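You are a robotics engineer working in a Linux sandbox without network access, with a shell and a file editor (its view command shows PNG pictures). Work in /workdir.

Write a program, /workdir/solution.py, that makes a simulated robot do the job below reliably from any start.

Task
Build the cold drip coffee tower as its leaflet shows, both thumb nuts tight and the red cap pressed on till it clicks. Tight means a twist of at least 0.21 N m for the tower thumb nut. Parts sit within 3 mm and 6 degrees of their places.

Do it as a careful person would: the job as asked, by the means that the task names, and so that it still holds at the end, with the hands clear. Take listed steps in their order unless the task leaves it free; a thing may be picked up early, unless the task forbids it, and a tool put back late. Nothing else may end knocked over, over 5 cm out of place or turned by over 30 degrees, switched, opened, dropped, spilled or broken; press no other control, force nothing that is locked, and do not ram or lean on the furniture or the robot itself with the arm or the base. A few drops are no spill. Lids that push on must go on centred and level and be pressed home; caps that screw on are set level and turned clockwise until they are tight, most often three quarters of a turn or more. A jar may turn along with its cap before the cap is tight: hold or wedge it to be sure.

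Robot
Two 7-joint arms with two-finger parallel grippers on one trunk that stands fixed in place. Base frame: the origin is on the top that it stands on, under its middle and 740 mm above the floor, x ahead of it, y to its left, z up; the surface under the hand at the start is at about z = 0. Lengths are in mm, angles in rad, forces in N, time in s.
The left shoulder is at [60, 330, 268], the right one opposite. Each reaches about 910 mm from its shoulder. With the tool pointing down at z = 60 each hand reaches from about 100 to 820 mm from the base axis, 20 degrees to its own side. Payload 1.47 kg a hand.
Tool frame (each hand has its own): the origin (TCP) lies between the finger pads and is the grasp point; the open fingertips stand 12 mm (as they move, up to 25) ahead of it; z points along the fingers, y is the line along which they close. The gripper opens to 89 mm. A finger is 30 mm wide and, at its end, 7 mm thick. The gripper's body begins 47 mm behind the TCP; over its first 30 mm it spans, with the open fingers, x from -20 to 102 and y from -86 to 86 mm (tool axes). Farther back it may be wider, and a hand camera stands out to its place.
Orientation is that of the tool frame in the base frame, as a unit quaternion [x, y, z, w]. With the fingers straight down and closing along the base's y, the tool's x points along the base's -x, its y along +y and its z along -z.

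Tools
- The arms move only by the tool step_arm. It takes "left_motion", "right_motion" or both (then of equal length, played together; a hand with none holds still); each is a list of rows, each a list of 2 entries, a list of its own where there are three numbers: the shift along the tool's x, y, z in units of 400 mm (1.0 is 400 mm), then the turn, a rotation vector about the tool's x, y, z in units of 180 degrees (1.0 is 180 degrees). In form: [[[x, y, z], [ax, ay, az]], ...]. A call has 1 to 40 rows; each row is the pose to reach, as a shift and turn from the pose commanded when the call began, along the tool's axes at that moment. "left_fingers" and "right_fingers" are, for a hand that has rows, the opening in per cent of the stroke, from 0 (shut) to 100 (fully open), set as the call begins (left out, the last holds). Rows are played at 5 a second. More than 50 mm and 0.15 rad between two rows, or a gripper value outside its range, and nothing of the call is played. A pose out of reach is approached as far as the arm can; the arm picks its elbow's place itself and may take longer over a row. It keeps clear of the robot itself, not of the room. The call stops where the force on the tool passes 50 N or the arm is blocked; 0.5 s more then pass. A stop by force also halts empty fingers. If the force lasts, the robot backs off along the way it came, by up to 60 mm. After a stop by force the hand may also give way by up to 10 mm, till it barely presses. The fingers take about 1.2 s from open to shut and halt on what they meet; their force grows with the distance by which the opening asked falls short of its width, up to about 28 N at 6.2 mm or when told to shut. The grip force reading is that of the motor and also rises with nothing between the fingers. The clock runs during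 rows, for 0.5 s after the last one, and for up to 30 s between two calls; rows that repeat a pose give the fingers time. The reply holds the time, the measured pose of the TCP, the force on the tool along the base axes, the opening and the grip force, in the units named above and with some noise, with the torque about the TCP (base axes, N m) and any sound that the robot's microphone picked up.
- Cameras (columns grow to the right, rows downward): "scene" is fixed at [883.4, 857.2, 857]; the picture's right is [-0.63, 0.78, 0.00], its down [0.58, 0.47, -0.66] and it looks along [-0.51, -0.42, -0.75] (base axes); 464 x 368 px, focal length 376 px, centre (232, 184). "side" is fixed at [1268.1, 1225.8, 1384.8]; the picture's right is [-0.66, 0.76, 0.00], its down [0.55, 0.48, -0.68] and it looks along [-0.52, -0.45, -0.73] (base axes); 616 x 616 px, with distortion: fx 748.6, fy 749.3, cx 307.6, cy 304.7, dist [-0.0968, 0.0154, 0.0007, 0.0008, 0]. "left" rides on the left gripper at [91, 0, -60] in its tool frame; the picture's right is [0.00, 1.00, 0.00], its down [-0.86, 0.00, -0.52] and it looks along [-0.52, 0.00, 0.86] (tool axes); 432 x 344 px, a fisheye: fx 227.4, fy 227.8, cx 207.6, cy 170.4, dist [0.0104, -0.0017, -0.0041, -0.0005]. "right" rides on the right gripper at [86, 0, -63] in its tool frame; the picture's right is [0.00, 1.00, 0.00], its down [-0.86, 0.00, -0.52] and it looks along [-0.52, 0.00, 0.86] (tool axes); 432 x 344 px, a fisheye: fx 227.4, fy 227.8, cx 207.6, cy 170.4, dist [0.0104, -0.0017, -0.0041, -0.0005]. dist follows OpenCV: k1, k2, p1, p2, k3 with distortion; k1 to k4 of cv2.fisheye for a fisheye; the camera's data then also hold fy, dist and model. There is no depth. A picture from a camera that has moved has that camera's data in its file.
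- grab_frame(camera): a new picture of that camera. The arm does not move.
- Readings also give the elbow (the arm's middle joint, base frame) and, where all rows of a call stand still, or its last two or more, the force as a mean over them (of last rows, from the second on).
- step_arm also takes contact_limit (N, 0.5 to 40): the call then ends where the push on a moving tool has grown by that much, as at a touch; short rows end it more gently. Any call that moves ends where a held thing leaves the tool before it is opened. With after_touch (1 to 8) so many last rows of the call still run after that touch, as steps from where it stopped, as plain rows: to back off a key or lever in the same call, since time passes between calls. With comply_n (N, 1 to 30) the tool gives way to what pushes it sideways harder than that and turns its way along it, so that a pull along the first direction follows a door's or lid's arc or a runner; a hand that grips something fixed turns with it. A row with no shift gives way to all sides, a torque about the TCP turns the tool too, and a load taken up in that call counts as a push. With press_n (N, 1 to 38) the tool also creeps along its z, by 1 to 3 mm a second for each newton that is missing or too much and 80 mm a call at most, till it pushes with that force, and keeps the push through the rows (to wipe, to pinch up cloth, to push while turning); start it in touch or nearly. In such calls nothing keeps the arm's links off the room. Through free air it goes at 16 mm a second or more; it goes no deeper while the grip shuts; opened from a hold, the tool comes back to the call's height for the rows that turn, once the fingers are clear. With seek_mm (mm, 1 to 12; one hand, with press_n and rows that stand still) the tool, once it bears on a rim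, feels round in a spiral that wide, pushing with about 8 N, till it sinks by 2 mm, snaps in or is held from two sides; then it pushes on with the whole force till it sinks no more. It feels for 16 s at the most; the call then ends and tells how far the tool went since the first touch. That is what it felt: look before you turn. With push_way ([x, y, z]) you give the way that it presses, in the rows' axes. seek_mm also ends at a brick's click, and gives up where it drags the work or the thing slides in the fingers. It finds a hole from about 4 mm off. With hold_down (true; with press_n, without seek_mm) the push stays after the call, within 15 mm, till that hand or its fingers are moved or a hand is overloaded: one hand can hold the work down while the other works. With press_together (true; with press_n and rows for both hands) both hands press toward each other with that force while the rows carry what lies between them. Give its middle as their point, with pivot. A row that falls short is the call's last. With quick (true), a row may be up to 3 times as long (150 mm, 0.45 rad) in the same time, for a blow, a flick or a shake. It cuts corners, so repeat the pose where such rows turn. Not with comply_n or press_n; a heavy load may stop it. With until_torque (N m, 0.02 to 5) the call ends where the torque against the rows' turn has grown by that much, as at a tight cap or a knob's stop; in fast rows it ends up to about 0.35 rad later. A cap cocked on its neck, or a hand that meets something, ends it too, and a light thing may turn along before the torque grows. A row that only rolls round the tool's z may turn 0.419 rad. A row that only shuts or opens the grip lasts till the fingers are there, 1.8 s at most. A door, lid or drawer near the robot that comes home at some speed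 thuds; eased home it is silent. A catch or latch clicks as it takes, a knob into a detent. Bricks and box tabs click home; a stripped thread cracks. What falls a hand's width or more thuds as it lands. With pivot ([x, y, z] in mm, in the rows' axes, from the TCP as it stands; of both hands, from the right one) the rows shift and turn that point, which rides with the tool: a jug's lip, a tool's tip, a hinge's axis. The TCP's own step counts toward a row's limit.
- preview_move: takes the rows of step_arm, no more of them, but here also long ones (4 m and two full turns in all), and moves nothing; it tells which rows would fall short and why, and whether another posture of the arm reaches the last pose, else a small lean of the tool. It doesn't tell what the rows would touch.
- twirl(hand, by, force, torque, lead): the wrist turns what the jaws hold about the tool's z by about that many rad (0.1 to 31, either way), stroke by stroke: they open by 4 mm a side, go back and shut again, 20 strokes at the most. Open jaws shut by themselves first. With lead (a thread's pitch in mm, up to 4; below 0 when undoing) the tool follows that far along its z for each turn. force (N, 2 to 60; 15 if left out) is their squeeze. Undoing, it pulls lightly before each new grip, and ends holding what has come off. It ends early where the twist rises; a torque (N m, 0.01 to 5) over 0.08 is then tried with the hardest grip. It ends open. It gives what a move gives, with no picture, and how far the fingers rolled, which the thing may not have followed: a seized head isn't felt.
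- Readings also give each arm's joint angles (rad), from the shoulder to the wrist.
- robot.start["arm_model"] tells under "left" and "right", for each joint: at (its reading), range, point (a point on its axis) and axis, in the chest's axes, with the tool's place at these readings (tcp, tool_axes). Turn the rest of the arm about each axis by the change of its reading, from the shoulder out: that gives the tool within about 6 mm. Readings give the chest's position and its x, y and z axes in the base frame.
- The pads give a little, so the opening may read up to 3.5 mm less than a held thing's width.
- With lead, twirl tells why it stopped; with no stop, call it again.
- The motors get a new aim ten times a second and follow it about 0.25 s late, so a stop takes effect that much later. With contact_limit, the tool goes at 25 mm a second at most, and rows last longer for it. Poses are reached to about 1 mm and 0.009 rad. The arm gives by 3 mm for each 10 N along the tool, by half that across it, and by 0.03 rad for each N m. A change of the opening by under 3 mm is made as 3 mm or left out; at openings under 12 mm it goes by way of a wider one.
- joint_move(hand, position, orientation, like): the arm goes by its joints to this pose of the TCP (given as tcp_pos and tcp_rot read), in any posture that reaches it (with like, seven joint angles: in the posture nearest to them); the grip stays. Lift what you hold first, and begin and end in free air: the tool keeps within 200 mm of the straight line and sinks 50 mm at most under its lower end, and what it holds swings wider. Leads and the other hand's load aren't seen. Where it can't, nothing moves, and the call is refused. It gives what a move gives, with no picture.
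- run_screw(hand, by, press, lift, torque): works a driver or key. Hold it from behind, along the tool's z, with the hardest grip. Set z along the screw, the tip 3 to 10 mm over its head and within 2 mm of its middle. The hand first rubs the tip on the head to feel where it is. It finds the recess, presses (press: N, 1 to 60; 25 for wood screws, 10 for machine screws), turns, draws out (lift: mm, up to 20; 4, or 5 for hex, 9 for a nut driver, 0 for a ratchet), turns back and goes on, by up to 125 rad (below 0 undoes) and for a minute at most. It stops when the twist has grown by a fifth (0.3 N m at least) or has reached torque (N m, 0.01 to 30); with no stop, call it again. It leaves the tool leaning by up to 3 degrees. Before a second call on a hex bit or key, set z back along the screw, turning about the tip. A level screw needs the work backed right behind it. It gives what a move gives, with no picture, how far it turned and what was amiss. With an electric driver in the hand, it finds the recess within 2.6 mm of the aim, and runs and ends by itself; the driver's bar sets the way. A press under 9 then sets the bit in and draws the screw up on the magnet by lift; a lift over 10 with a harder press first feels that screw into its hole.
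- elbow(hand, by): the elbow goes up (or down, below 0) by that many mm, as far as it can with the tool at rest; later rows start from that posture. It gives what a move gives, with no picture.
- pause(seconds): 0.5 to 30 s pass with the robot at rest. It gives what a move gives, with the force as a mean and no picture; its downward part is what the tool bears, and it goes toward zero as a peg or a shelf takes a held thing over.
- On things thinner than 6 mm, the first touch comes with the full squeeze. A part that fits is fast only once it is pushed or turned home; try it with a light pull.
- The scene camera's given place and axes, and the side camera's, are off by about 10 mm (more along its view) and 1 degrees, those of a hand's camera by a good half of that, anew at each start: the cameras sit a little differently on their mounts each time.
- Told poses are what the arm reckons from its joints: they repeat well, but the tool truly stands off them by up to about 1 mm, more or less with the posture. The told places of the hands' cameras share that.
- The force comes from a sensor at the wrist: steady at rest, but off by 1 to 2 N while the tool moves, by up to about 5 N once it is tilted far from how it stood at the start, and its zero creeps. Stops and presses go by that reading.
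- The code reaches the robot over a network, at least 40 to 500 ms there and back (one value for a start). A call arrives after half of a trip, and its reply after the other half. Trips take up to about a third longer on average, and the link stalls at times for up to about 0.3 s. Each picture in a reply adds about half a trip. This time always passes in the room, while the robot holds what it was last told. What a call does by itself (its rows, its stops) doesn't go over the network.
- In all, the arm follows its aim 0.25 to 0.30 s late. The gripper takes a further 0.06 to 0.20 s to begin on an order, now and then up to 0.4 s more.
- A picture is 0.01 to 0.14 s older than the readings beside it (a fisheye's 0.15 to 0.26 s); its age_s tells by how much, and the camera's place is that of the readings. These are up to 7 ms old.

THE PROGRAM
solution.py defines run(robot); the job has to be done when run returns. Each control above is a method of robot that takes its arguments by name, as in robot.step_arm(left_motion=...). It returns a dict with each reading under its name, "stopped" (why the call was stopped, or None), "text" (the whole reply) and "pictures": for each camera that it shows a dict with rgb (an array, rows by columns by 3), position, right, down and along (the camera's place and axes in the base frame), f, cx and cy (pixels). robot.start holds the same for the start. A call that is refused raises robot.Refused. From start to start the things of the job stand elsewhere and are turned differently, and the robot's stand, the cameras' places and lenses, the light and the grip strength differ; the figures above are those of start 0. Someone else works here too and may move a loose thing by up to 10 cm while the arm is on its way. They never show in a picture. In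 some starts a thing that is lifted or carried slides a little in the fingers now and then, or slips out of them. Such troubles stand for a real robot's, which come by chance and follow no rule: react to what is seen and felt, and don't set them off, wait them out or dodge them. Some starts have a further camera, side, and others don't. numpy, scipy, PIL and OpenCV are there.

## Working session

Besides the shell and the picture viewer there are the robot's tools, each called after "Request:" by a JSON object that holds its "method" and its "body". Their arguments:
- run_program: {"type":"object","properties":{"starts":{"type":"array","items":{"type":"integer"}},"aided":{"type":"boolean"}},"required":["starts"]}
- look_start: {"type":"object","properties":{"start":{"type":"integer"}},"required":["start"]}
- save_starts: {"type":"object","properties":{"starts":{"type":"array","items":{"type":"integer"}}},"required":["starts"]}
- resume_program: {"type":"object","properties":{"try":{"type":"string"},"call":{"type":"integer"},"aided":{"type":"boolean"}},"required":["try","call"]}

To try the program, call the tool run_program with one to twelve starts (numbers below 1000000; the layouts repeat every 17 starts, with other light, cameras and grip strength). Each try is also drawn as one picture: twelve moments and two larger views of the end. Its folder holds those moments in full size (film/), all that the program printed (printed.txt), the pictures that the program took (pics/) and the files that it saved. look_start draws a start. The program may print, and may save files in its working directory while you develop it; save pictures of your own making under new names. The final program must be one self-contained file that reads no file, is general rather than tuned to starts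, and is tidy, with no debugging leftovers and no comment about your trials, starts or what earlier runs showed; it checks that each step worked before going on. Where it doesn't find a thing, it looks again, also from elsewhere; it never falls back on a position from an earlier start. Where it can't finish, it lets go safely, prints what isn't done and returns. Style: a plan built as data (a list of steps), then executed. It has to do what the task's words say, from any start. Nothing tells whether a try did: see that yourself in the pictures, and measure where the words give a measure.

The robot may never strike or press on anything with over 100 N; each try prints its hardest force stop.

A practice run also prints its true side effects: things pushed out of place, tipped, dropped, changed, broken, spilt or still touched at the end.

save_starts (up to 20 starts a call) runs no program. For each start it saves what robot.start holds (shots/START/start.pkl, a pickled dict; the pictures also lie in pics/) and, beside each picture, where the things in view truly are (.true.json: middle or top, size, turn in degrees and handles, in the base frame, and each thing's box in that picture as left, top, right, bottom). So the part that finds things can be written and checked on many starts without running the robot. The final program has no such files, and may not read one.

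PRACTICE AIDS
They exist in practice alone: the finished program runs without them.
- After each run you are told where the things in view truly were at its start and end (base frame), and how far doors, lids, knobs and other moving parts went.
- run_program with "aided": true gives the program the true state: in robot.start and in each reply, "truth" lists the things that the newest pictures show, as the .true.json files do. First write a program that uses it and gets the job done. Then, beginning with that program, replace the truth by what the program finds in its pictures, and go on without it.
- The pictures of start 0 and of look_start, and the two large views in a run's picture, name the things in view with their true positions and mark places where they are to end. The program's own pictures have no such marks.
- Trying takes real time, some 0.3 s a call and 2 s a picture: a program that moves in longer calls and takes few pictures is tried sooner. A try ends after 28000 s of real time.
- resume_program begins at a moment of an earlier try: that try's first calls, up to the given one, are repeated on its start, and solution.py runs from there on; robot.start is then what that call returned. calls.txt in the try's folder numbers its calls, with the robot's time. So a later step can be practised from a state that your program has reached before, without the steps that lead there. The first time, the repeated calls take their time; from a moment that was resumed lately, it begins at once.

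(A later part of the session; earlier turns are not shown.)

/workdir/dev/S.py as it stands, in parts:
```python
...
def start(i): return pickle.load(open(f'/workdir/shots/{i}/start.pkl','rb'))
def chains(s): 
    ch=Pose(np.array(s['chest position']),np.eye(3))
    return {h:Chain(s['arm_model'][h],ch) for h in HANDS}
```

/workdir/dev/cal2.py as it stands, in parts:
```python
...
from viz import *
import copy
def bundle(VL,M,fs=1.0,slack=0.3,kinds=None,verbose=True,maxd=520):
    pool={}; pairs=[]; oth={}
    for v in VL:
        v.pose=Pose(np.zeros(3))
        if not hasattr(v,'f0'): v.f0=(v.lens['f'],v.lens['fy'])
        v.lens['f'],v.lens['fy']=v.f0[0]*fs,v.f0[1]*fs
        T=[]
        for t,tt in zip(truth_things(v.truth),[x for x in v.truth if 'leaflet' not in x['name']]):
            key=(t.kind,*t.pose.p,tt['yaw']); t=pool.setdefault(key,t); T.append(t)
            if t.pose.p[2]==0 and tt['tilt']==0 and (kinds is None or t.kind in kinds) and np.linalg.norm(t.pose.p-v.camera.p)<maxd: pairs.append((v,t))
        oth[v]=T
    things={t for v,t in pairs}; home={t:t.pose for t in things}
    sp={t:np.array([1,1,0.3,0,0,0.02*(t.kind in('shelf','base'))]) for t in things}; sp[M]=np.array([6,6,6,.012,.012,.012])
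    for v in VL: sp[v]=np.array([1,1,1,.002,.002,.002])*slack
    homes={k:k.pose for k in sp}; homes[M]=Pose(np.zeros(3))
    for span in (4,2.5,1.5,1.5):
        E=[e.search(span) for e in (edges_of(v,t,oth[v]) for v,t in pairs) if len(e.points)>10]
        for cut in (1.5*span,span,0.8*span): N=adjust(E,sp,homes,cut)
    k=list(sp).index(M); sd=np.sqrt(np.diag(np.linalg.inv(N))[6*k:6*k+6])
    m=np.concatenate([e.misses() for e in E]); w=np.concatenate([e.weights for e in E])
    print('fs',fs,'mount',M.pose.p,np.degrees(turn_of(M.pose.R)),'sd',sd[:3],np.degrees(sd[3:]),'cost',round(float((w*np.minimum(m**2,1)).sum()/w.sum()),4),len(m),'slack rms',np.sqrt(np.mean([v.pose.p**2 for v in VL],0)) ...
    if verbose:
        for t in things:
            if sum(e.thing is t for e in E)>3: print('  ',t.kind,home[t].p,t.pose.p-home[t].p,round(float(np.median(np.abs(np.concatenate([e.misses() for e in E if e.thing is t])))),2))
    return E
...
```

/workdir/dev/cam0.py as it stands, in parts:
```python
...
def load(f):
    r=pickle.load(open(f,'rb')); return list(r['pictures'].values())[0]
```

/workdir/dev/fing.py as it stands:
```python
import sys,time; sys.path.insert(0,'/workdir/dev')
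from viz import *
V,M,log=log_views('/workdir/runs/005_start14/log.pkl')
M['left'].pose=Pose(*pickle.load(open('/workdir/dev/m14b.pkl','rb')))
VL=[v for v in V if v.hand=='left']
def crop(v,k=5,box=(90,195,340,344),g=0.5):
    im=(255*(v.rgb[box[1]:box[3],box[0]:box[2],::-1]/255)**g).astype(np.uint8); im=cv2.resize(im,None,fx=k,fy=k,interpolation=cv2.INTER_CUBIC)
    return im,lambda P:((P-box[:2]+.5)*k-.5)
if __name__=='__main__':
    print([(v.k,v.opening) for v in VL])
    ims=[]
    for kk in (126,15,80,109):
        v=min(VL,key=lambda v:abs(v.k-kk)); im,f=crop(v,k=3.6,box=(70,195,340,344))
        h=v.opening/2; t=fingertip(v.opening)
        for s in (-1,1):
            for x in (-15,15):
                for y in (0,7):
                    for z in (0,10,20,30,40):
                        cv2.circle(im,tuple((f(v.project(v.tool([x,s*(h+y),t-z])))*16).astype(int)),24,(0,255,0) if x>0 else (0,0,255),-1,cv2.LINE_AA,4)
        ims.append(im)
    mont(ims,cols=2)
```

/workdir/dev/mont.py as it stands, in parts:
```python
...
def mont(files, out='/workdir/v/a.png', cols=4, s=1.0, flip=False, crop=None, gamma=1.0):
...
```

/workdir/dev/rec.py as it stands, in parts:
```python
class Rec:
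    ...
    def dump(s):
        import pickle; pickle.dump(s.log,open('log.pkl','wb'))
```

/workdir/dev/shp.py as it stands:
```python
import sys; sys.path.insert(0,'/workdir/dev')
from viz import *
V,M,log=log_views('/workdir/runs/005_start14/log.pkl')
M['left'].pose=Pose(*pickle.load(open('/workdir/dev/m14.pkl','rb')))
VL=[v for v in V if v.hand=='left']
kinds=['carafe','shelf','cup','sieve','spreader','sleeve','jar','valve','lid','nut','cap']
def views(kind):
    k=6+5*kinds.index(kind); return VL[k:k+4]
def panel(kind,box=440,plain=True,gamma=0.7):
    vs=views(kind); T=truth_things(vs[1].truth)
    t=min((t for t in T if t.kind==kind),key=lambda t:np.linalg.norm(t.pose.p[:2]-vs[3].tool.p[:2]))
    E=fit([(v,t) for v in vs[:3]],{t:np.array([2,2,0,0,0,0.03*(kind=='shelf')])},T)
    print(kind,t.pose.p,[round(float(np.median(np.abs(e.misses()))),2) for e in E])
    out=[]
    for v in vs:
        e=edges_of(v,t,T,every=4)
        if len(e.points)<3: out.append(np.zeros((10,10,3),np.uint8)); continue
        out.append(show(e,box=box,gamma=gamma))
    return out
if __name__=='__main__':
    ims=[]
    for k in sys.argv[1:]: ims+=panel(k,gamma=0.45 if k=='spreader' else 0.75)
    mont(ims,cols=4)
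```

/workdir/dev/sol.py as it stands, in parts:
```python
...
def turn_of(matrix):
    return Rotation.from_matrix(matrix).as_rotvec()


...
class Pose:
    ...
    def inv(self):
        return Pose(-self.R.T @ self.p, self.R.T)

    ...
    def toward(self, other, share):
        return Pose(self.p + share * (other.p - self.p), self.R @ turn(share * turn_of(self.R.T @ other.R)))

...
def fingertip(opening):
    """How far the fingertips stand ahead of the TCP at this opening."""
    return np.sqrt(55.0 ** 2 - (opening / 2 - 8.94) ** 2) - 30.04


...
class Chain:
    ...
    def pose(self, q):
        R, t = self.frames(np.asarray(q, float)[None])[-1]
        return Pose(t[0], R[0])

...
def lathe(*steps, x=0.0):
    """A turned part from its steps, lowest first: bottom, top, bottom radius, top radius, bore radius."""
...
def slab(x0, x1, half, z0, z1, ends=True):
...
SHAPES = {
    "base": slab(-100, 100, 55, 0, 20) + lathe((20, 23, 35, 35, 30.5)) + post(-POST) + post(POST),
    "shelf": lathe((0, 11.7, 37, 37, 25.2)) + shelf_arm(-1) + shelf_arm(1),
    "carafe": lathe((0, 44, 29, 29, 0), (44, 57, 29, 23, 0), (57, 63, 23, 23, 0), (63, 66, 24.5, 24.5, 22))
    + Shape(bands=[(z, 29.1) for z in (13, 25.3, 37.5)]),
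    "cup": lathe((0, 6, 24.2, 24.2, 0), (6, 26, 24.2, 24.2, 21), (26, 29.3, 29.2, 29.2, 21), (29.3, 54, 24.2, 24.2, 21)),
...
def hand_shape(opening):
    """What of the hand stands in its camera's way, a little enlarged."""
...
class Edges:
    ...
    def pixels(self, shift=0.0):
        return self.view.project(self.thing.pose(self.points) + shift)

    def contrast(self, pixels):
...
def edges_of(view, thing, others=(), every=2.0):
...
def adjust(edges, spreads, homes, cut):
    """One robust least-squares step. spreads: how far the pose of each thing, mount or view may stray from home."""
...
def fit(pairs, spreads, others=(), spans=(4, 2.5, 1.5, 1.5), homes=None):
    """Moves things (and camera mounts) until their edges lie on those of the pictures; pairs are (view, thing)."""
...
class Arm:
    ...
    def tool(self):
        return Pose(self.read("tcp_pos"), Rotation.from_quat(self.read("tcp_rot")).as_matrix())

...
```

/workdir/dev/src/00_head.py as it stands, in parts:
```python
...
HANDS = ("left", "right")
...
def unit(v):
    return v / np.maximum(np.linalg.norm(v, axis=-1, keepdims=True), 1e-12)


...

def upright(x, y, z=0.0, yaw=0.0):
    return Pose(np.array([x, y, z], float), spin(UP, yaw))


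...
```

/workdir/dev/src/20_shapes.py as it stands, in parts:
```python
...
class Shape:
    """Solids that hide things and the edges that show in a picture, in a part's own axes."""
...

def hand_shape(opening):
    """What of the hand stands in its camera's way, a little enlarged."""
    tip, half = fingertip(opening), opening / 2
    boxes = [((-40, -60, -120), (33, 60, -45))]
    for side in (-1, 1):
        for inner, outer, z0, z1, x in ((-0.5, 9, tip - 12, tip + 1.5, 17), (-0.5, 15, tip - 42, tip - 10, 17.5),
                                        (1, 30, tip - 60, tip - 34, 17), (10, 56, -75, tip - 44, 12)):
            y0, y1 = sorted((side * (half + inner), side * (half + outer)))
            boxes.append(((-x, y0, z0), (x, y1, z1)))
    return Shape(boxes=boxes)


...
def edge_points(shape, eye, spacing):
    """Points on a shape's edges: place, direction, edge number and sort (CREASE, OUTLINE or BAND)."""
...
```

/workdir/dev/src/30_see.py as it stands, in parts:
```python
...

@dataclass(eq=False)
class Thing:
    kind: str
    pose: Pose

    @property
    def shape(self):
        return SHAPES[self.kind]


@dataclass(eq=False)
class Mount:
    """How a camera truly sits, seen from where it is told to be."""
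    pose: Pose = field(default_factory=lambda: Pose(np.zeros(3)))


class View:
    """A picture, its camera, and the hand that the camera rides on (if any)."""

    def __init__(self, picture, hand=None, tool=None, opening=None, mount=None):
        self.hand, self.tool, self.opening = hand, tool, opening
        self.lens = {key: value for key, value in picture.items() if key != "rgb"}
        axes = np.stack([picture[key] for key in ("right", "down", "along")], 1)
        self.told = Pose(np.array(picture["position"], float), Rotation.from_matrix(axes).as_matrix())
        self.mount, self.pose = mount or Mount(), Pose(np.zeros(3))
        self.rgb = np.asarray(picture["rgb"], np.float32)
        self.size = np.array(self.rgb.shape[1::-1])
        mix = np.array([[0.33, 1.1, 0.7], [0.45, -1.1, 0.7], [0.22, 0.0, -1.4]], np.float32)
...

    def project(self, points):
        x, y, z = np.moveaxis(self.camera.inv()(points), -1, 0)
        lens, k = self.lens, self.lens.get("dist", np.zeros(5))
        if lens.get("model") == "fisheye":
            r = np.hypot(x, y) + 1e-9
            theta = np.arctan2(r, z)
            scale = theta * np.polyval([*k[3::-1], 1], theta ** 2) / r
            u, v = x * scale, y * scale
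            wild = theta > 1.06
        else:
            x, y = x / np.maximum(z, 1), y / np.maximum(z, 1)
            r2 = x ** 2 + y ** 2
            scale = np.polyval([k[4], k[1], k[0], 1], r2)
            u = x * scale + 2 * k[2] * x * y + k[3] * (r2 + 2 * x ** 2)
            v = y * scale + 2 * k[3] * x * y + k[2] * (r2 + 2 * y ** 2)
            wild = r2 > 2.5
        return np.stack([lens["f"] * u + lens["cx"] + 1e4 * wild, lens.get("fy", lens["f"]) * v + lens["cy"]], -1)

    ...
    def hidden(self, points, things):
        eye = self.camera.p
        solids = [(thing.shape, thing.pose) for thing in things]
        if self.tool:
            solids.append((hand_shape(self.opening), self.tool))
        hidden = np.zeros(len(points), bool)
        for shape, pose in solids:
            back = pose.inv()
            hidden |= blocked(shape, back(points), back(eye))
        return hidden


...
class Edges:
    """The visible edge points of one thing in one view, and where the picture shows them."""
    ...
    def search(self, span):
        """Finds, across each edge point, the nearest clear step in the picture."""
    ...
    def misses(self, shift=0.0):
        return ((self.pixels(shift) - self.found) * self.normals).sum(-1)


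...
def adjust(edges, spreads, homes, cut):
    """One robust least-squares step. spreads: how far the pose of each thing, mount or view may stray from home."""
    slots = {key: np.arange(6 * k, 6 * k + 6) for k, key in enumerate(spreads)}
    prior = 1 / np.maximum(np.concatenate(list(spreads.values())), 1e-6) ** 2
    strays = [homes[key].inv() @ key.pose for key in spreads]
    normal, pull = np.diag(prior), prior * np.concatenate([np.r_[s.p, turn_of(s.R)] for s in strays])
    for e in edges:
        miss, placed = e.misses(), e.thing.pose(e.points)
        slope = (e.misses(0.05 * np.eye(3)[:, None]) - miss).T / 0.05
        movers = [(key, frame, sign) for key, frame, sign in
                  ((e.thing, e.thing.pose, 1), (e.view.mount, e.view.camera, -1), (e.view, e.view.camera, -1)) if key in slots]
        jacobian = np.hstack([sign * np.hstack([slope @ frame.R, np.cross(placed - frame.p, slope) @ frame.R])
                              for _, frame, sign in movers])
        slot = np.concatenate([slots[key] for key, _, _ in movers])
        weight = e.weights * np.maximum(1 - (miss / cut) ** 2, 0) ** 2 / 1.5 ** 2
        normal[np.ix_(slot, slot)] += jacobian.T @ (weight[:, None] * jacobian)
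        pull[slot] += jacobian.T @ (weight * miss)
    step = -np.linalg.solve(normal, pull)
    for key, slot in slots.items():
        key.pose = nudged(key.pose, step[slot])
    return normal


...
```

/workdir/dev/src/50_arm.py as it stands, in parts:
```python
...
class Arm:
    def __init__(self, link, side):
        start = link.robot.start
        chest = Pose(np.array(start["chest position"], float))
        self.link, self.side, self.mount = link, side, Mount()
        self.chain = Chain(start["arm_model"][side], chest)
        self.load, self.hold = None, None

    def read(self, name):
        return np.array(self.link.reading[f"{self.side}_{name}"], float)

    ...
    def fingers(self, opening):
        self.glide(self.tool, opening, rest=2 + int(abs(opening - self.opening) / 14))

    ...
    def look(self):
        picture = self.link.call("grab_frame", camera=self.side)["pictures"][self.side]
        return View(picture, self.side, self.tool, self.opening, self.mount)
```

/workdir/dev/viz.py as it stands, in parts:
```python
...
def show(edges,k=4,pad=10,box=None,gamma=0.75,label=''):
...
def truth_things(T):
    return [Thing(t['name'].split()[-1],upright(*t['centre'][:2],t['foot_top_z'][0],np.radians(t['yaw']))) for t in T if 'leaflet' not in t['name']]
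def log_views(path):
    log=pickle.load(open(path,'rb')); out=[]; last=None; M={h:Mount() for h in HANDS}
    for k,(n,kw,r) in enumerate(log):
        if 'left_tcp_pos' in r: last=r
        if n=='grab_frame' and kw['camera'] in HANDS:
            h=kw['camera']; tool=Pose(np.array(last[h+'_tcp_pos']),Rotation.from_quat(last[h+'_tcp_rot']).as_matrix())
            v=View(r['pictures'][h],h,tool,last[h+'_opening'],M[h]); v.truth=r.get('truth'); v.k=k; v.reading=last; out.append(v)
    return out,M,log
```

View /workdir/v/a.png

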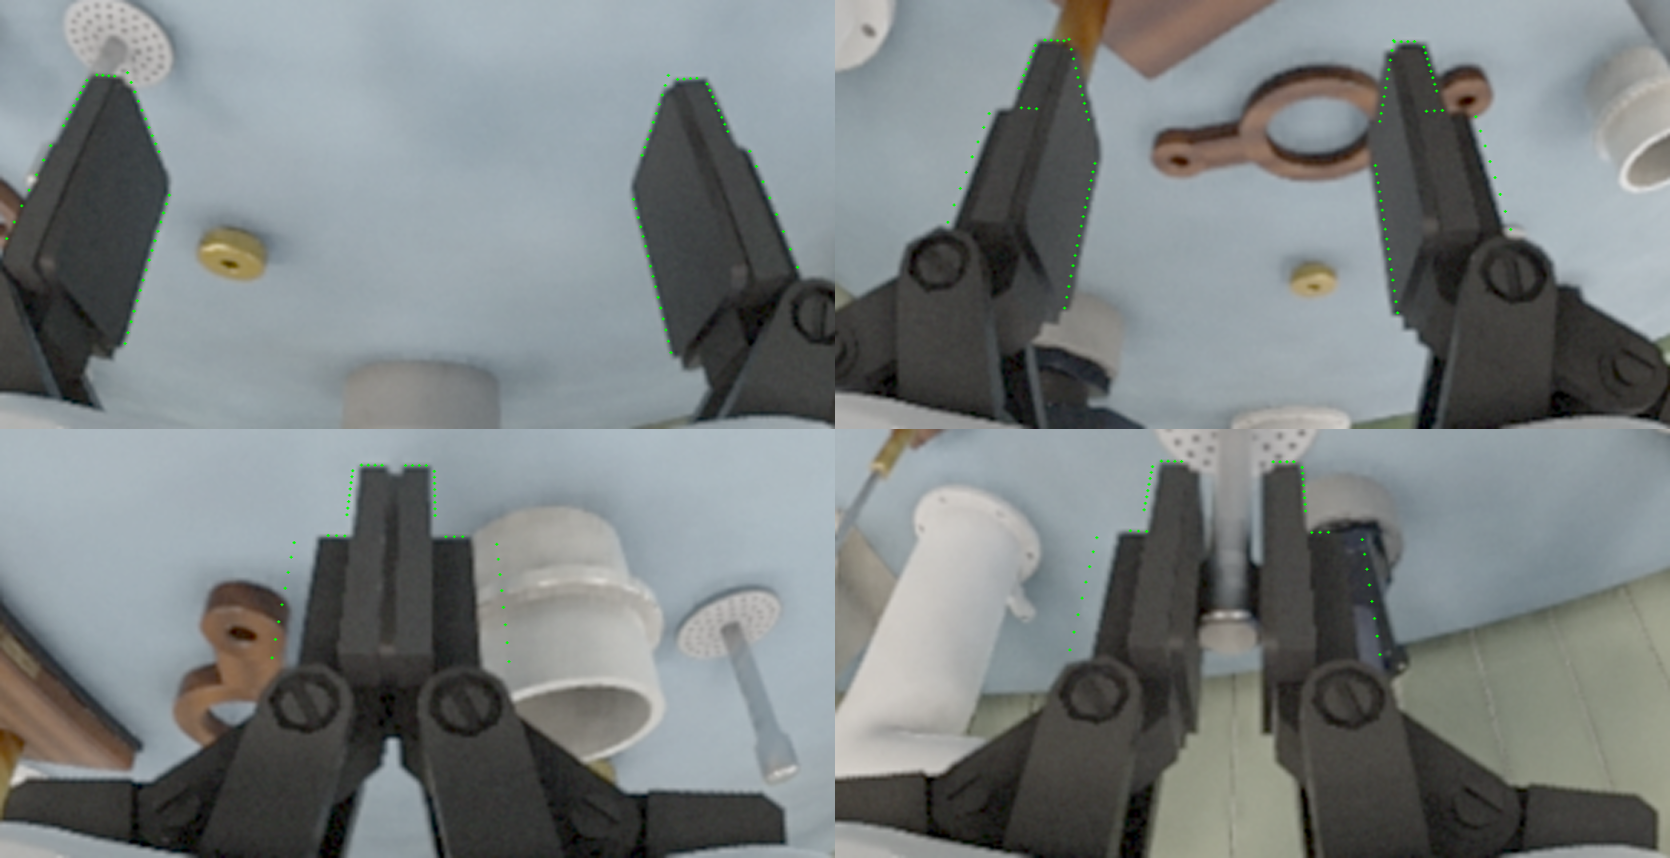

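```bash
cd /workdir/dev; cat > t1.py <<'E'
from fing import *
np.set_printoptions(precision=3)
rel=[v.tool.inv()@v.told for v in VL]
Rm=Rotation.from_matrix([r.R for r in rel]).mean(); print(np.array(Rm.as_matrix()),np.degrees(np.arctan2(-Rm.as_matrix()[0,2],Rm.as_matrix()[2,2])))
P=np.array([r.p for r in rel]); W=np.array([turn_of(r.R@Rm.as_matrix().T) for r in rel])*1000
print(P.mean(0),P.std(0),W.std(0))
# using the camera's axes for the tool
P2=np.array([(v.told.R@Rm.as_matrix().T).T@(v.told.p-v.tool.p) for v in VL]); print(P2.mean(0),P2.std(0))
C=chains(log[0][2])['left']
F=[C.pose(v.reading['left_joint angles']) for v in VL]
print('fk-vs-read',np.std([f.p-v.tool.p for f,v in zip(F,VL)],0),np.std([turn_of(f.R.T@v.tool.R) for f,v in zip(F,VL)],0)*1000,'fk-vs-cam',np.std([turn_of(f.R.T@v.told.R@Rm.as_matrix().T) for f,v in zip(F,VL)],0)*1000)
for v,p,w,p2 in list(zip(VL,P,W,P2))[:14]: print(v.k,p,w,p2,v.lens['age_s'],v.reading['left_tcp_rot'],v.lens['position'])
# repeated readings at rest
for n,k,r in log[1:14]:
    if 'right_tcp_pos' in r: print(n,r['right_tcp_pos'],r['right_tcp_rot'],r['right_joint angles'],r['right_opening'])
E
python t1.py
```

```text
[[ 0.001 -0.856 -0.517]
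 [ 1.     0.001  0.001]
 [-0.    -0.517  0.856]] 31.12618094668094
[ 86.227  -0.187 -62.93 ] [0.28  0.296 0.257] [0.987 1.096 0.842]
[ 86.227  -0.186 -62.93 ] [0.255 0.277 0.224]
fk-vs-read [0.301 0.325 0.285] [1.191 1.315 1.074] fk-vs-cam [0.885 1.067 0.985]
3 [ 86.3   0.5 -63.3] [ 1.028 -0.081  0.529] [ 86.295   0.389 -63.307] 0.21 [0.0, 1.0, 0.0, 0.0] [199.7 296.1 333.5]
5 [ 86.272   0.325 -62.858] [ 1.691 -0.623  0.69 ] [ 86.233   0.16  -62.912] 0.18 [0.564, 0.826, 0.0, -0.001] [262.1 357.4 333.2]
7 [ 86.237  -0.668 -62.724] [-1.337  0.535  0.344] [ 86.27   -0.614 -62.679] 0.19 [0.933, 0.361, -0.001, 0.001] [371.6 375.2 333.2]
9 [ 85.951  -0.367 -63.174] [-0.699  0.959 -0.308] [ 86.011  -0.297 -63.092] 0.184 [0.974, -0.228, -0.002, -0.001] [416.9 231.5 332.7]
11 [ 85.595   0.471 -63.   ] [1.202 0.493 1.365] [ 85.626   0.279 -62.958] 0.188 [0.746, -0.666, 0.0, 0.0] [295.1 210.7 333.2]
15 [ 86.282  -0.26  -62.944] [-0.442 -1.197  0.444] [ 86.206  -0.271 -63.047] 0.198 [0.835, 0.551, -0.001, 0.0] [319.2 375.7 213.5]
20 [ 86.047  -0.263 -63.114] [ 0.592  2.164 -0.478] [ 86.183  -0.26  -62.927] 0.196 [0.945, 0.326, 0.0, 0.002] [476.2 337.4 299.3]
22 [ 86.037   0.236 -62.912] [0.661 1.798 0.072] [ 86.15    0.188 -62.757] 0.191 [0.945, 0.326, 0.0, 0.002] [531.2 380.1 199.4]
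24 [ 86.69   -0.472 -62.894] [-0.697 -0.128 -0.25 ] [ 86.682  -0.406 -62.905] 0.194 [0.945, 0.326, 0.001, 0.001] [570.  410.5 184.4]
28 [ 86.365  -0.219 -62.794] [-0.368  0.016  0.136] [ 86.366  -0.207 -62.793] 0.197 [0.945, 0.326, 0.001, 0.001] [546.2 392.  136.9]
31 [ 86.402  -0.134 -64.057] [-1.238  2.322  0.032] [ 86.551  -0.058 -63.856] 0.18 [0.945, 0.326, 0.0, 0.001] [545.9 392.1 413.9]
46 [ 85.893  -0.491 -62.964] [-0.659  1.167 -0.661] [ 85.967  -0.392 -62.864] 0.194 [0.998, -0.057, -0.008, 0.002] [268.  147.6 339.2]
48 [ 86.324  -0.26  -63.29 ] [ 0.751  0.837 -0.368] [ 86.377  -0.276 -63.217] 0.184 [0.998, -0.062, 0.0, 0.001] [322.5 139.1 144.9]
50 [ 86.214  -0.541 -63.018] [ 0.422 -0.716 -0.497] [ 86.169  -0.525 -63.08 ] 0.19 [0.998, -0.062, 0.001, 0.001] [371.4 133.4 130.5]
step_arm [389.4, -234.9, 340.7] [0.0, 0.921, 0.0, 0.389] [0.459, -1.059, -0.04, 2.812, -0.532, 0.705, -2.428] 88.9
step_arm [389.3, -234.9, 340.7] [0.0, 0.921, 0.0, 0.389] [0.459, -1.059, -0.038, 2.81, -0.531, 0.705, -2.428] 88.9
step_arm [389.4, -234.8, 340.8] [0.0, 0.921, 0.0, 0.389] [0.459, -1.059, -0.038, 2.81, -0.531, 0.705, -2.428] 88.9
step_arm [389.4, -234.8, 340.8] [0.0, 0.921, 0.0, 0.389] [0.459, -1.059, -0.038, 2.81, -0.531, 0.705, -2.428] 88.9
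step_arm [389.4, -234.8, 340.7] [0.0, 0.921, 0.0, 0.389] [0.459, -1.059, -0.038, 2.81, -0.531, 0.705, -2.428] 88.9
step_arm [389.4, -234.8, 340.8] [0.0, 0.921, 0.0, 0.389] [0.459, -1.059, -0.038, 2.81, -0.531, 0.705, -2.428] 88.9
step_arm [389.4, -234.8, 340.7] [0.0, 0.921, 0.0, 0.389] [0.459, -1.059, -0.038, 2.81, -0.531, 0.705, -2.428] 88.9
step_arm [389.4, -234.8, 340.7] [0.0, 0.921, 0.0, 0.389] [0.459, -1.059, -0.038, 2.81, -0.532, 0.705, -2.428] 88.9
```

```bash
cd /workdir/dev; cat > t1.py <<'E'
from cal2 import *
V,M,log=log_views('/workdir/runs/005_start14/log.pkl')
M['left'].pose=Pose(*pickle.load(open('/workdir/dev/m14b.pkl','rb')))
VL=[v for v in V if v.hand=='left']
rel=[v.tool.inv()@v.told for v in VL]
m=Pose(np.mean([r.p for r in rel],0),Rotation.from_matrix([r.R for r in rel]).mean().as_matrix())
C=chains(log[0][2])['left']
use=VL[:6]+[v for k,v in enumerate(VL[6:]) if k%5<3]
for v in use: v.t0=v.told; v.t1=v.tool@m; v.t2=C.pose(v.reading['left_joint angles'])@m
print('fk-cam',np.std([v.t2.p-v.t0.p for v in use],0),'tool-cam',np.std([v.t1.p-v.t0.p for v in use],0))
for name,f in (('told',lambda v:v.t0),('tool',lambda v:v.t1),('half',lambda v:v.t0.toward(v.t1,.5)),('fk',lambda v:v.t2)):
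    for v in use: v.told=f(v)
    print(name); bundle(use,M['left'],slack=0.003,verbose=False,maxd=300)
E
python t1.py
```

```text
fk-cam [0.32 0.42 0.35] tool-cam [0.19 0.25 0.19]
told
fs 1.0 mount [ 5.24 -2.29 -1.08] [-0.31  0.12  0.02] sd [0.09 0.09 0.08] [0.02 0.02 0.01] cost 0.2722 23028 slack rms [0. 0. 0.]
tool
fs 1.0 mount [ 5.59 -2.13 -1.  ] [-0.32  0.09  0.05] sd [0.09 0.09 0.08] [0.02 0.02 0.01] cost 0.2737 23091 slack rms [0. 0. 0.]
half
fs 1.0 mount [ 5.39 -2.23 -1.04] [-0.32  0.11  0.03] sd [0.1  0.09 0.08] [0.02 0.02 0.01] cost 0.2675 23087 slack rms [0. 0. 0.]
fk
fs 1.0 mount [ 5.83 -1.95 -1.17] [-0.26  0.06  0.11] sd [0.11 0.1  0.09] [0.03 0.03 0.02] cost 0.3245 23146 slack rms [0. 0. 0.]
```

```bash
cd /workdir/dev; python - <<'E'
s=open('src/30_see.py').read()
a=s.index('@dataclass(eq=False)\nclass Mount'); b=s.index('    def project(')
s=s[:a]+'''@dataclass(eq=False)
class Mount:
    """How a camera sits on its hand, or in the room."""
    pose: Pose


def told_pose(picture):
    axes = np.stack([picture[key] for key in ("right", "down", "along")], 1)
    return Pose(np.array(picture["position"], float), Rotation.from_matrix(axes).as_matrix())


class View:
    """A picture; pose is that of the hand that carries the camera, and opening that of its fingers."""

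    def __init__(self, picture, mount, pose=ORIGIN, opening=None):
        self.mount, self.pose, self.opening = mount, pose, opening
        self.lens = {key: value for key, value in picture.items() if key != "rgb"}
        self.rgb = np.asarray(picture["rgb"], np.float32)
        self.size = np.array(self.rgb.shape[1::-1])
        mix = np.array([[0.33, 1.1, 0.7], [0.45, -1.1, 0.7], [0.22, 0.0, -1.4]], np.float32)
        self.tones = cv2.GaussianBlur(self.rgb @ mix / np.percentile(self.rgb, 70), (0, 0), 0.6)

    @property
    def camera(self):
        return self.pose @ self.mount.pose

'''+s[b:]
s=s.replace("""        if self.tool:
            solids.append((hand_shape(self.opening), self.tool))""","""        if self.opening is not None:
            solids.append((hand_shape(self.opening), self.pose))""")
s=s.replace("(e.view, e.view.camera, -1)","(e.view, e.view.pose, -1)")
open('src/30_see.py','w').write(s)
s=open('src/00_head.py').read()
s=s.replace('''def upright(''','''ORIGIN = Pose(np.zeros(3))


def upright(''')
open('src/00_head.py','w').write(s)
s=open('src/50_arm.py').read()
s=s.replace("""        self.link, self.side, self.mount = link, side, Mount()
""","""        self.link, self.side = link, side
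        self.mount = Mount(self.tool.inv() @ told_pose(start["pictures"][side]))
""")
s=s.replace("View(picture, self.side, self.tool, self.opening, self.mount)","View(picture, self.mount, self.tool, self.opening)")
open('src/50_arm.py','w').write(s)
s=open('viz.py').read()
a=s.index('def log_views')
s=s[:a]+'''def tool_of(r,h): return Pose(np.array(r[h+'_tcp_pos']),Rotation.from_quat(r[h+'_tcp_rot']).as_matrix())
def log_views(path):
    log=pickle.load(open(path,'rb')); out=[]; last=None; s=log[0][2]; M={h:Mount(tool_of(s,h).inv()@told_pose(s['pictures'][h])) for h in HANDS}
    for h in HANDS: M[h].home=M[h].pose
    for k,(n,kw,r) in enumerate(log):
        if 'left_tcp_pos' in r: last=r
        if n=='grab_frame' and kw['camera'] in HANDS:
            h=kw['camera']
            v=View(r['pictures'][h],M[h],tool_of(last,h),last[h+'_opening']); v.tool=v.pose; v.hand=h; v.truth=r.get('truth'); v.k=k; v.reading=last; out.append(v)
    return out,M,log
'''
open('viz.py','w').write(s)
s=open('cal2.py').read()
s=s.replace("v.pose=Pose(np.zeros(3))","v.pose=v.tool").replace("homes[M]=Pose(np.zeros(3))","homes[M]=M.home")
s=s.replace("M.pose.p,np.degrees(turn_of(M.pose.R))","M.pose.p,np.degrees(turn_of(R0.T@M.pose.R))").replace("[v.pose.p**2 for v in VL]","[(v.pose.p-v.tool.p)**2 for v in VL]")
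s=s.replace("import copy","R0=np.array([[0,-np.cos(.5433),-np.sin(.5433)],[1,0,0],[0,-np.sin(.5433),np.cos(.5433)]])")
s=s.replace("np.array([1,1,1,.002,.002,.002])*slack","np.array([1,1,1,.003,.003,.003])*slack")
s=s[:s.index("if __name__")]+'''if __name__=='__main__':
    V,M,log=log_views('/workdir/runs/005_start14/log.pkl')
    M['left'].pose=M['left'].pose@Pose(*pickle.load(open('/workdir/dev/m14b.pkl','rb')))
    VL=[v for v in V if v.hand=='left']
    use=VL[:6]+[v for k,v in enumerate(VL[6:]) if k%5<3]
    bundle(use,M['left'],verbose=False); bundle(use,M['left'],slack=.5,verbose=False); bundle(use,M['left'],slack=.4,verbose=False,maxd=350)
    pickle.dump((M['left'].pose.p,M['left'].pose.R),open('/workdir/dev/m14c.pkl','wb'))
'''
open('cal2.py','w').write(s)
for f in ('fing.py','shp.py'):
    s=open(f).read().replace('m14b.pkl','m14c.pkl').replace('m14.pkl','m14c.pkl'); open(f,'w').write(s)
E
python cal2.py; cat > fing2.py <<'E'
from fing import *
t=fingertip(88.8); h=44.4
L=[((15,h+2.2,t-1.4),(15,h+5.2,t-1.4)),((15,h+6.2,t-3),(15,h+6.2,t-13)),((-11,h+.6,t-1.4),(11,h+.6,t-1.4)),((-14.5,h+.6,t-5),(-14.5,h+.6,t-34)),((8,h+13.5,t-15),(8,h+13.5,t-30))]
L=np.array(L); U=[v for v in VL if v.opening==88.9]
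for span in (3,2,1.5,1.5,1.5):
  rep=[]
  for k in range(len(L)):
    n=[4,8,10,16,8][k]; u=np.linspace(0,1,n); A=[];b=[];per=[]
    d=unit(L[k,1]-L[k,0]); nn=unit(np.cross(d,L[k].mean(0)-M['left'].pose.p))
    for s in (-1,1):
        P=np.linspace(*L[k],n)*[1,s,1]; ms=[]
        for v in U:
            run=v.project(v.tool(P+.5*d*[1,s,1]))-v.project(v.tool(P))
            e=Edges(v,Thing('cap',v.tool),P,unit(run[:,::-1]*[1,-1]),0*u,np.ones(n,int)).search(span)
            m=e.misses(); g=(e.misses(v.tool.R@(nn*[1,s,1])*.1)-m)/.1; ms.append(m/g)
        ms=np.median(ms,0); per.append(ms.mean()); A.append(np.c_[1-u,u] if k else np.c_[u*0+1]); b.append(ms)
    x=np.linalg.lstsq(np.vstack(A),np.concatenate(b),rcond=None)[0]; L[k]-=x[:,None]*nn; rep.append((np.round(per,2),np.round(np.std(np.vstack(A)@x-np.concatenate(b)),2)))
  print(rep)
print(np.round(L,2).tolist())
E
python fing2.py
```

```text
fs 1.0 mount [ 88.82   5.67 -62.99] [-0.28  0.14  0.03] sd [0.12 0.11 0.1 ] [0.02 0.02 0.02] cost 0.2587 50505 slack rms [0.26 0.29 0.22]
fs 1.0 mount [ 89.05   5.74 -63.29] [-0.26  0.16  0.02] sd [0.16 0.14 0.13] [0.02 0.03 0.03] cost 0.2441 50365 slack rms [0.4  0.5  0.36]
fs 1.0 mount [ 89.07   5.57 -63.07] [-0.31  0.17  0.03] sd [0.16 0.14 0.12] [0.03 0.03 0.03] cost 0.2465 33781 slack rms [0.3  0.34 0.25]
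[(array([-0.1 ,  0.18]), np.float64(0.29)), (array([-1.1 ,  0.63]), np.float64(0.88)), (array([-0.52,  0.4 ]), np.float64(0.46)), (array([ 0.59, -0.35]), np.float64(0.47)), (array([-0.23, -1.2 ]), np.float64(0.49))]
[(array([-0.14,  0.14]), np.float64(0.29)), (array([-0.88,  0.74]), np.float64(0.81)), (array([-0.46,  0.48]), np.float64(0.47)), (array([ 0.46, -0.47]), np.float64(0.46)), (array([ 0.48, -0.49]), np.float64(0.49))]
[(array([-0.14,  0.12]), np.float64(0.28)), (array([-0.73,  0.61]), np.float64(0.67)), (array([-0.46,  0.47]), np.float64(0.47)), (array([ 0.46, -0.46]), np.float64(0.46)), (array([ 0.49, -0.49]), np.float64(0.49))]
[(array([-0.14,  0.13]), np.float64(0.28)), (array([-0.73,  0.58]), np.float64(0.66)), (array([-0.46,  0.45]), np.float64(0.46)), (array([ 0.47, -0.46]), np.float64(0.47)), (array([ 0.49, -0.49]), np.float64(0.49))]
[(array([-0.14,  0.14]), np.float64(0.28)), (array([-0.67,  0.29]), np.float64(0.59)), (array([-0.47,  0.46]), np.float64(0.46)), (array([ 0.46, -0.47]), np.float64(0.46)), (array([ 0.49, -0.49]), np.float64(0.49))]
[[[14.98, 46.6, 10.58], [14.98, 49.6, 10.58]], [[15.5, 51.41, 9.01], [15.16, 50.87, -1.0]], [[-11.0, 44.97, 10.62], [11.0, 44.92, 10.65]], [[-14.55, 44.88, 7.0], [-14.54, 44.9, -22.0]], [[8.37, 58.48, -3.0], [8.41, 58.53, -18.0]]]
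```

```bash
cd /workdir/dev; python - <<'E'
s=open('src/20_shapes.py').read()
s=s.replace('''def hand_shape(''','''# Edges of the wide-open fingers that stand out against the table in their own camera's picture.
FINGER_EDGES = Shape(lines=[
    (np.multiply(a, [1, side, 1]), np.multiply(b, [1, side, 1]), np.zeros(3), -1) for side in (-1, 1) for a, b in
    [((15, 46.6, 10.6), (15, 49.6, 10.6)), ((-11, 44.95, 10.6), (11, 44.95, 10.6)),
     ((-14.55, 44.9, 7), (-14.55, 44.9, -22)), ((8.4, 58.5, -3), (8.4, 58.5, -18))]])


def hand_shape(''')
open('src/20_shapes.py','w').write(s)
E
cat > cal3.py <<'E'
from cal2 import *
import copy
def finger_edges(v):
    w=copy.copy(v); w.pose=ORIGIN
    P,D,N,S=edge_points(FINGER_EDGES,v.mount.pose.p,1.0)
    run=w.project(P+.5*D)-w.project(P)
    return Edges(w,Thing('cap',ORIGIN),P,unit(run[:,::-1]*[1,-1]),N,np.ones(len(P),int))
def calib(VL,M,T,fingers=True,slack=.4,kinds=None,spans=(10,8,6,4,2.5,1.5,1.5),prior=30,show_=False):
    M.pose=M.home
    for v in VL: v.pose=v.tool
    T=[Thing(t.kind,t.pose) for t in T]; use=[t for t in T if kinds is None or t.kind in kinds]; home={t:t.pose for t in T}
    sp={t:np.array([prior,prior,0.3,0,0,0.1*(t.kind in('shelf','base'))]) for t in use}; sp[M]=np.array([6,6,6,.012,.012,.012])
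    for v in VL: sp[v]=np.array([1,1,1,.003,.003,.003])*slack
    homes={k:k.pose for k in sp}
    if fingers:
        for span in (20,14,9,6,3):
            E=[finger_edges(v).search(span) for v in VL if v.opening>88]
            for cut in (1.5*span,span,.8*span): adjust(E,{M:sp[M]},homes,cut)
    for span in spans:
        E=[e.search(span) for e in (edges_of(v,t,T) for v in VL for t in use if np.linalg.norm(t.pose.p-v.camera.p)<520) if len(e.points)>10]
        F=[finger_edges(v).search(min(span,4)) for v in VL if v.opening>88]
        for cut in (1.5*span,span,0.8*span): N=adjust(E+F*fingers,sp,homes,cut)
    k=list(sp).index(M); sd=np.sqrt(np.diag(np.linalg.inv(N))[6*k:6*k+6])
    print('mount',M.pose.p,np.degrees(turn_of(R0.T@M.pose.R)),'sd',sd[:3],np.degrees(sd[3:]),'finger res',np.median([[np.median(e.misses()[e.numbers==n]) for n in range(8)] for e in [finger_edges(v).search(4) for v in VL if v.opening>88]],0))
    if show_: print([(t.kind,t.pose.p-home[t].p) for t in use])
    return T
if __name__=='__main__':
  for run,n in (('007_start13',4),('005_start14',5)):
    V,M,log=log_views(f'/workdir/runs/{run}/log.pkl'); V=[v for v in V if v.hand=='left']; T=truth_things(log[0][2]['truth']); print(run,M['left'].home.p)
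    for f in (False,True):
        calib(V[:n],M['left'],T,f); calib(V[:n+1],M['left'],T,f)
    calib(V[:n+1],M['left'],T,True,show_=True)
E
python cal3.py
```

```text
007_start13 [ 86.8   0.  -62.7]
mount [ 81.08   2.85 -58.53] [0.73 0.58 0.19] sd [1.03 0.34 0.36] [0.05 0.32 0.54] finger res [-3.14 -0.51 -1.8  -2.43  2.18  1.62 -0.5  -0.32]
mount [ 81.07   3.25 -57.32] [0.72 0.44 0.47] sd [0.34 0.29 0.29] [0.05 0.06 0.08] finger res [-0.86  0.85 -1.42 -1.99  0.7   0.35 -0.09  0.09]
mount [ 81.84   3.01 -57.45] [0.61 0.41 0.56] sd [0.26 0.11 0.1 ] [0.05 0.09 0.1 ] finger res [-0.11 -0.04  0.03 -0.21  0.22  0.07  0.08 -0.09]
mount [ 81.8    2.79 -57.45] [0.65 0.49 0.49] sd [0.16 0.1  0.1 ] [0.04 0.05 0.06] finger res [-0.13 -0.   -0.01 -0.3   0.04 -0.03  0.1  -0.12]
mount [ 81.8    2.79 -57.45] [0.65 0.49 0.49] sd [0.16 0.1  0.1 ] [0.04 0.05 0.06] finger res [-0.13 -0.   -0.01 -0.3   0.04 -0.03  0.1  -0.12]
[('base', array([ 0.7 ,  0.29, -0.67])), ('carafe', array([ 0.34, -0.42,  0.18])), ('shelf', array([-0.23, -0.75,  0.03])), ('cup', array([ 1.22, -1.17,  0.37])), ('sieve', array([ 0.35, -0.45,  0.09])), ('spreader', array([ 1.11, -0.44,  0.04])), ('sleeve', array([ 0.29, -0.  ,  0.02])), ('sleeve', array([-0.13,  1.51,  0.02])), ('shelf', array([-0.23,  0.48, -0.01])), ('jar', array([-1.17,  0.13,  0.08])), ('valve', array([0.15, 0.99, 0.  ])), ('lid', array([ 0.07, -0.06, -0.05])), ('nut', array([0.27, 0.56, 0.02])), ('nut', array([ 0.52,  1.06, -0.01])), ('cap', array([0., 0., 0.]))]
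005_start14 [ 86.2   0.2 -62.7]
mount [ 88.3    5.27 -64.13] [-0.26  0.15  0.06] sd [0.76 0.32 0.32] [0.05 0.21 0.34] finger res [-2.2  -0.62 -0.85 -1.3   2.44  1.1   0.3   0.43]
mount [ 88.35   5.3  -63.86] [-0.28  0.16  0.04] sd [0.67 0.28 0.28] [0.04 0.19 0.31] finger res [-1.89 -0.39 -0.91 -1.39  2.09  0.98  0.17  0.3 ]
mount [ 89.09   4.98 -63.09] [-0.37  0.2   0.03] sd [0.26 0.11 0.1 ] [0.04 0.08 0.1 ] finger res [-0.1  -0.03  0.01 -0.14  0.22  0.04  0.11 -0.11]
mount [ 89.08   5.   -63.09] [-0.38  0.19  0.04] sd [0.25 0.1  0.1 ] [0.04 0.08 0.1 ] finger res [-0.11 -0.02  0.   -0.14  0.25  0.04  0.13 -0.09]
mount [ 89.08   5.   -63.09] [-0.38  0.19  0.04] sd [0.25 0.1  0.1 ] [0.04 0.08 0.1 ] finger res [-0.11 -0.02  0.   -0.14  0.25  0.04  0.13 -0.09]
[('base', array([ 0.16, -0.24, -1.08])), ('carafe', array([ 0.96, -0.47,  0.25])), ('shelf', array([ 0.35, -0.03,  0.02])), ('cup', array([ 0.83, -1.36,  0.31])), ('sieve', array([ 0.28, -0.43, -0.03])), ('spreader', array([0., 0., 0.])), ('sleeve', array([ 0.8 ,  0.87, -0.01])), ('sleeve', array([0., 0., 0.])), ('shelf', array([-0.39,  0.83, -0.  ])), ('jar', array([ 1.31, -1.08,  0.11])), ('valve', array([ 0.16,  0.14, -0.04])), ('lid', array([-0.09,  0.76, -0.01])), ('nut', array([-0.06, -0.33, -0.03])), ('nut', array([ 0.56, -0.14, -0.  ])), ('cap', array([ 0.28, -0.06, -0.02]))]
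```

```bash
cd /workdir/dev; cat > basefit.py <<'E'
from cal3 import *
from scipy.optimize import minimize
def make(hx,hy,z0,zt,ro,ri,zr,rb,zb,rs,zs): 
    return slab(-hx,hx,hy,z0,zt)+lathe((zt,zr,ro,ro,ri))+lathe((zt,zb,rb,rb,0),(zb,zs,rs,rs,0),x=70)+lathe((zt,zb,rb,rb,0),(zb,zs,rs,rs,0),x=-70)
p=dict(hx=100,hy=55,z0=0,zt=20,ro=35,ri=30.5,zr=23,rb=8,zb=100,rs=4,zs=212)
VT=[]
for run,n in (('007_start13',4),('005_start14',5)):
    V,M,log=log_views(f'/workdir/runs/{run}/log.pkl'); V=[v for v in V if v.hand=='left']; T=truth_things(log[0][2]['truth'])
    calib(V[:n+1],M['left'],T,True,kinds=('shelf','nut','lid','cap','spreader','sleeve','valve','sieve'),prior=1)
    for v in (V[:4]+V[6:9] if n==4 else V[:6]+[V[7],V[12],V[13],V[42],V[43]]):
        v.pose=v.tool; T=truth_things(v.truth); b=[t for t in T if t.kind=='base'][0]; VT.append((v,b,T))
def score(p):
    sol.SHAPES['base']=make(**p); s=0
    for v,t,T in VT:
        e=edges_of(v,t,T,every=2); c=e.contrast(e.pixels()); c=c/(c+0.15)
        s+=sum(c[e.numbers==n].mean()*w for n,w in W[id(v)].items() if (e.numbers==n).any())
    return s
for r in range(4):
    sol.SHAPES['base']=make(**p); W={}
    for v,t,T in VT:
        fit([(v,t)],{t:np.array([1,1,.05,0,0,0.01])},T,spans=(3,2,1.5),homes={t:upright(*t.pose.p[:2],0,t.pose.yaw)})
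        e=edges_of(v,t,T,every=2); W[id(v)]={n:(e.numbers==n).sum() for n in set(e.numbers)}
    for k in p:
        ds=np.array([-2,-1.2,-.6,0,.6,1.2,2])*[1,.5,.25,.2][r]*(1 if k[0]!='r' else .5)
        sc=[score({**p,k:p[k]+d}) for d in ds]; p[k]+=ds[int(np.argmax(sc))]
    print({k:round(float(x),2) for k,x in p.items()},flush=True)
sol.SHAPES['base']=make(**p)
mont([show(edges_of(v,t,T,every=5),box=900) for v,t,T in (VT[0],VT[4],VT[12],VT[16])],cols=2)
E
python basefit.py
```

```text
mount [ 81.85   2.85 -57.39] [0.62 0.46 0.5 ] sd [0.14 0.12 0.1 ] [0.05 0.05 0.05] finger res [-0.07  0.01  0.01 -0.22  0.03 -0.05  0.06 -0.15]
mount [ 89.17   4.98 -63.01] [-0.41  0.2   0.03] sd [0.17 0.12 0.1 ] [0.05 0.06 0.06] finger res [ 0.01 -0.02  0.04 -0.08  0.12  0.02  0.09 -0.14]
{'hx': 99.4, 'hy': 55.0, 'z0': 0.0, 'zt': 18.8, 'ro': 34.0, 'ri': 29.9, 'zr': 24.2, 'rb': 7.7, 'zb': 102.0, 'rs': 3.7, 'zs': 213.2}
{'hx': 99.7, 'hy': 55.0, 'z0': 0.3, 'zt': 18.5, 'ro': 34.0, 'ri': 30.05, 'zr': 24.2, 'rb': 7.85, 'zb': 103.0, 'rs': 3.7, 'zs': 212.9}
{'hx': 99.85, 'hy': 55.15, 'z0': 0.8, 'zt': 18.5, 'ro': 34.08, 'ri': 29.97, 'zr': 24.2, 'rb': 7.85, 'zb': 103.5, 'rs': 3.78, 'zs': 212.9}
{'hx': 99.97, 'hy': 55.15, 'z0': 0.92, 'zt': 18.5, 'ro': 34.08, 'ri': 30.03, 'zr': 24.2, 'rb': 7.85, 'zb': 103.9, 'rs': 3.78, 'zs': 212.9}
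```

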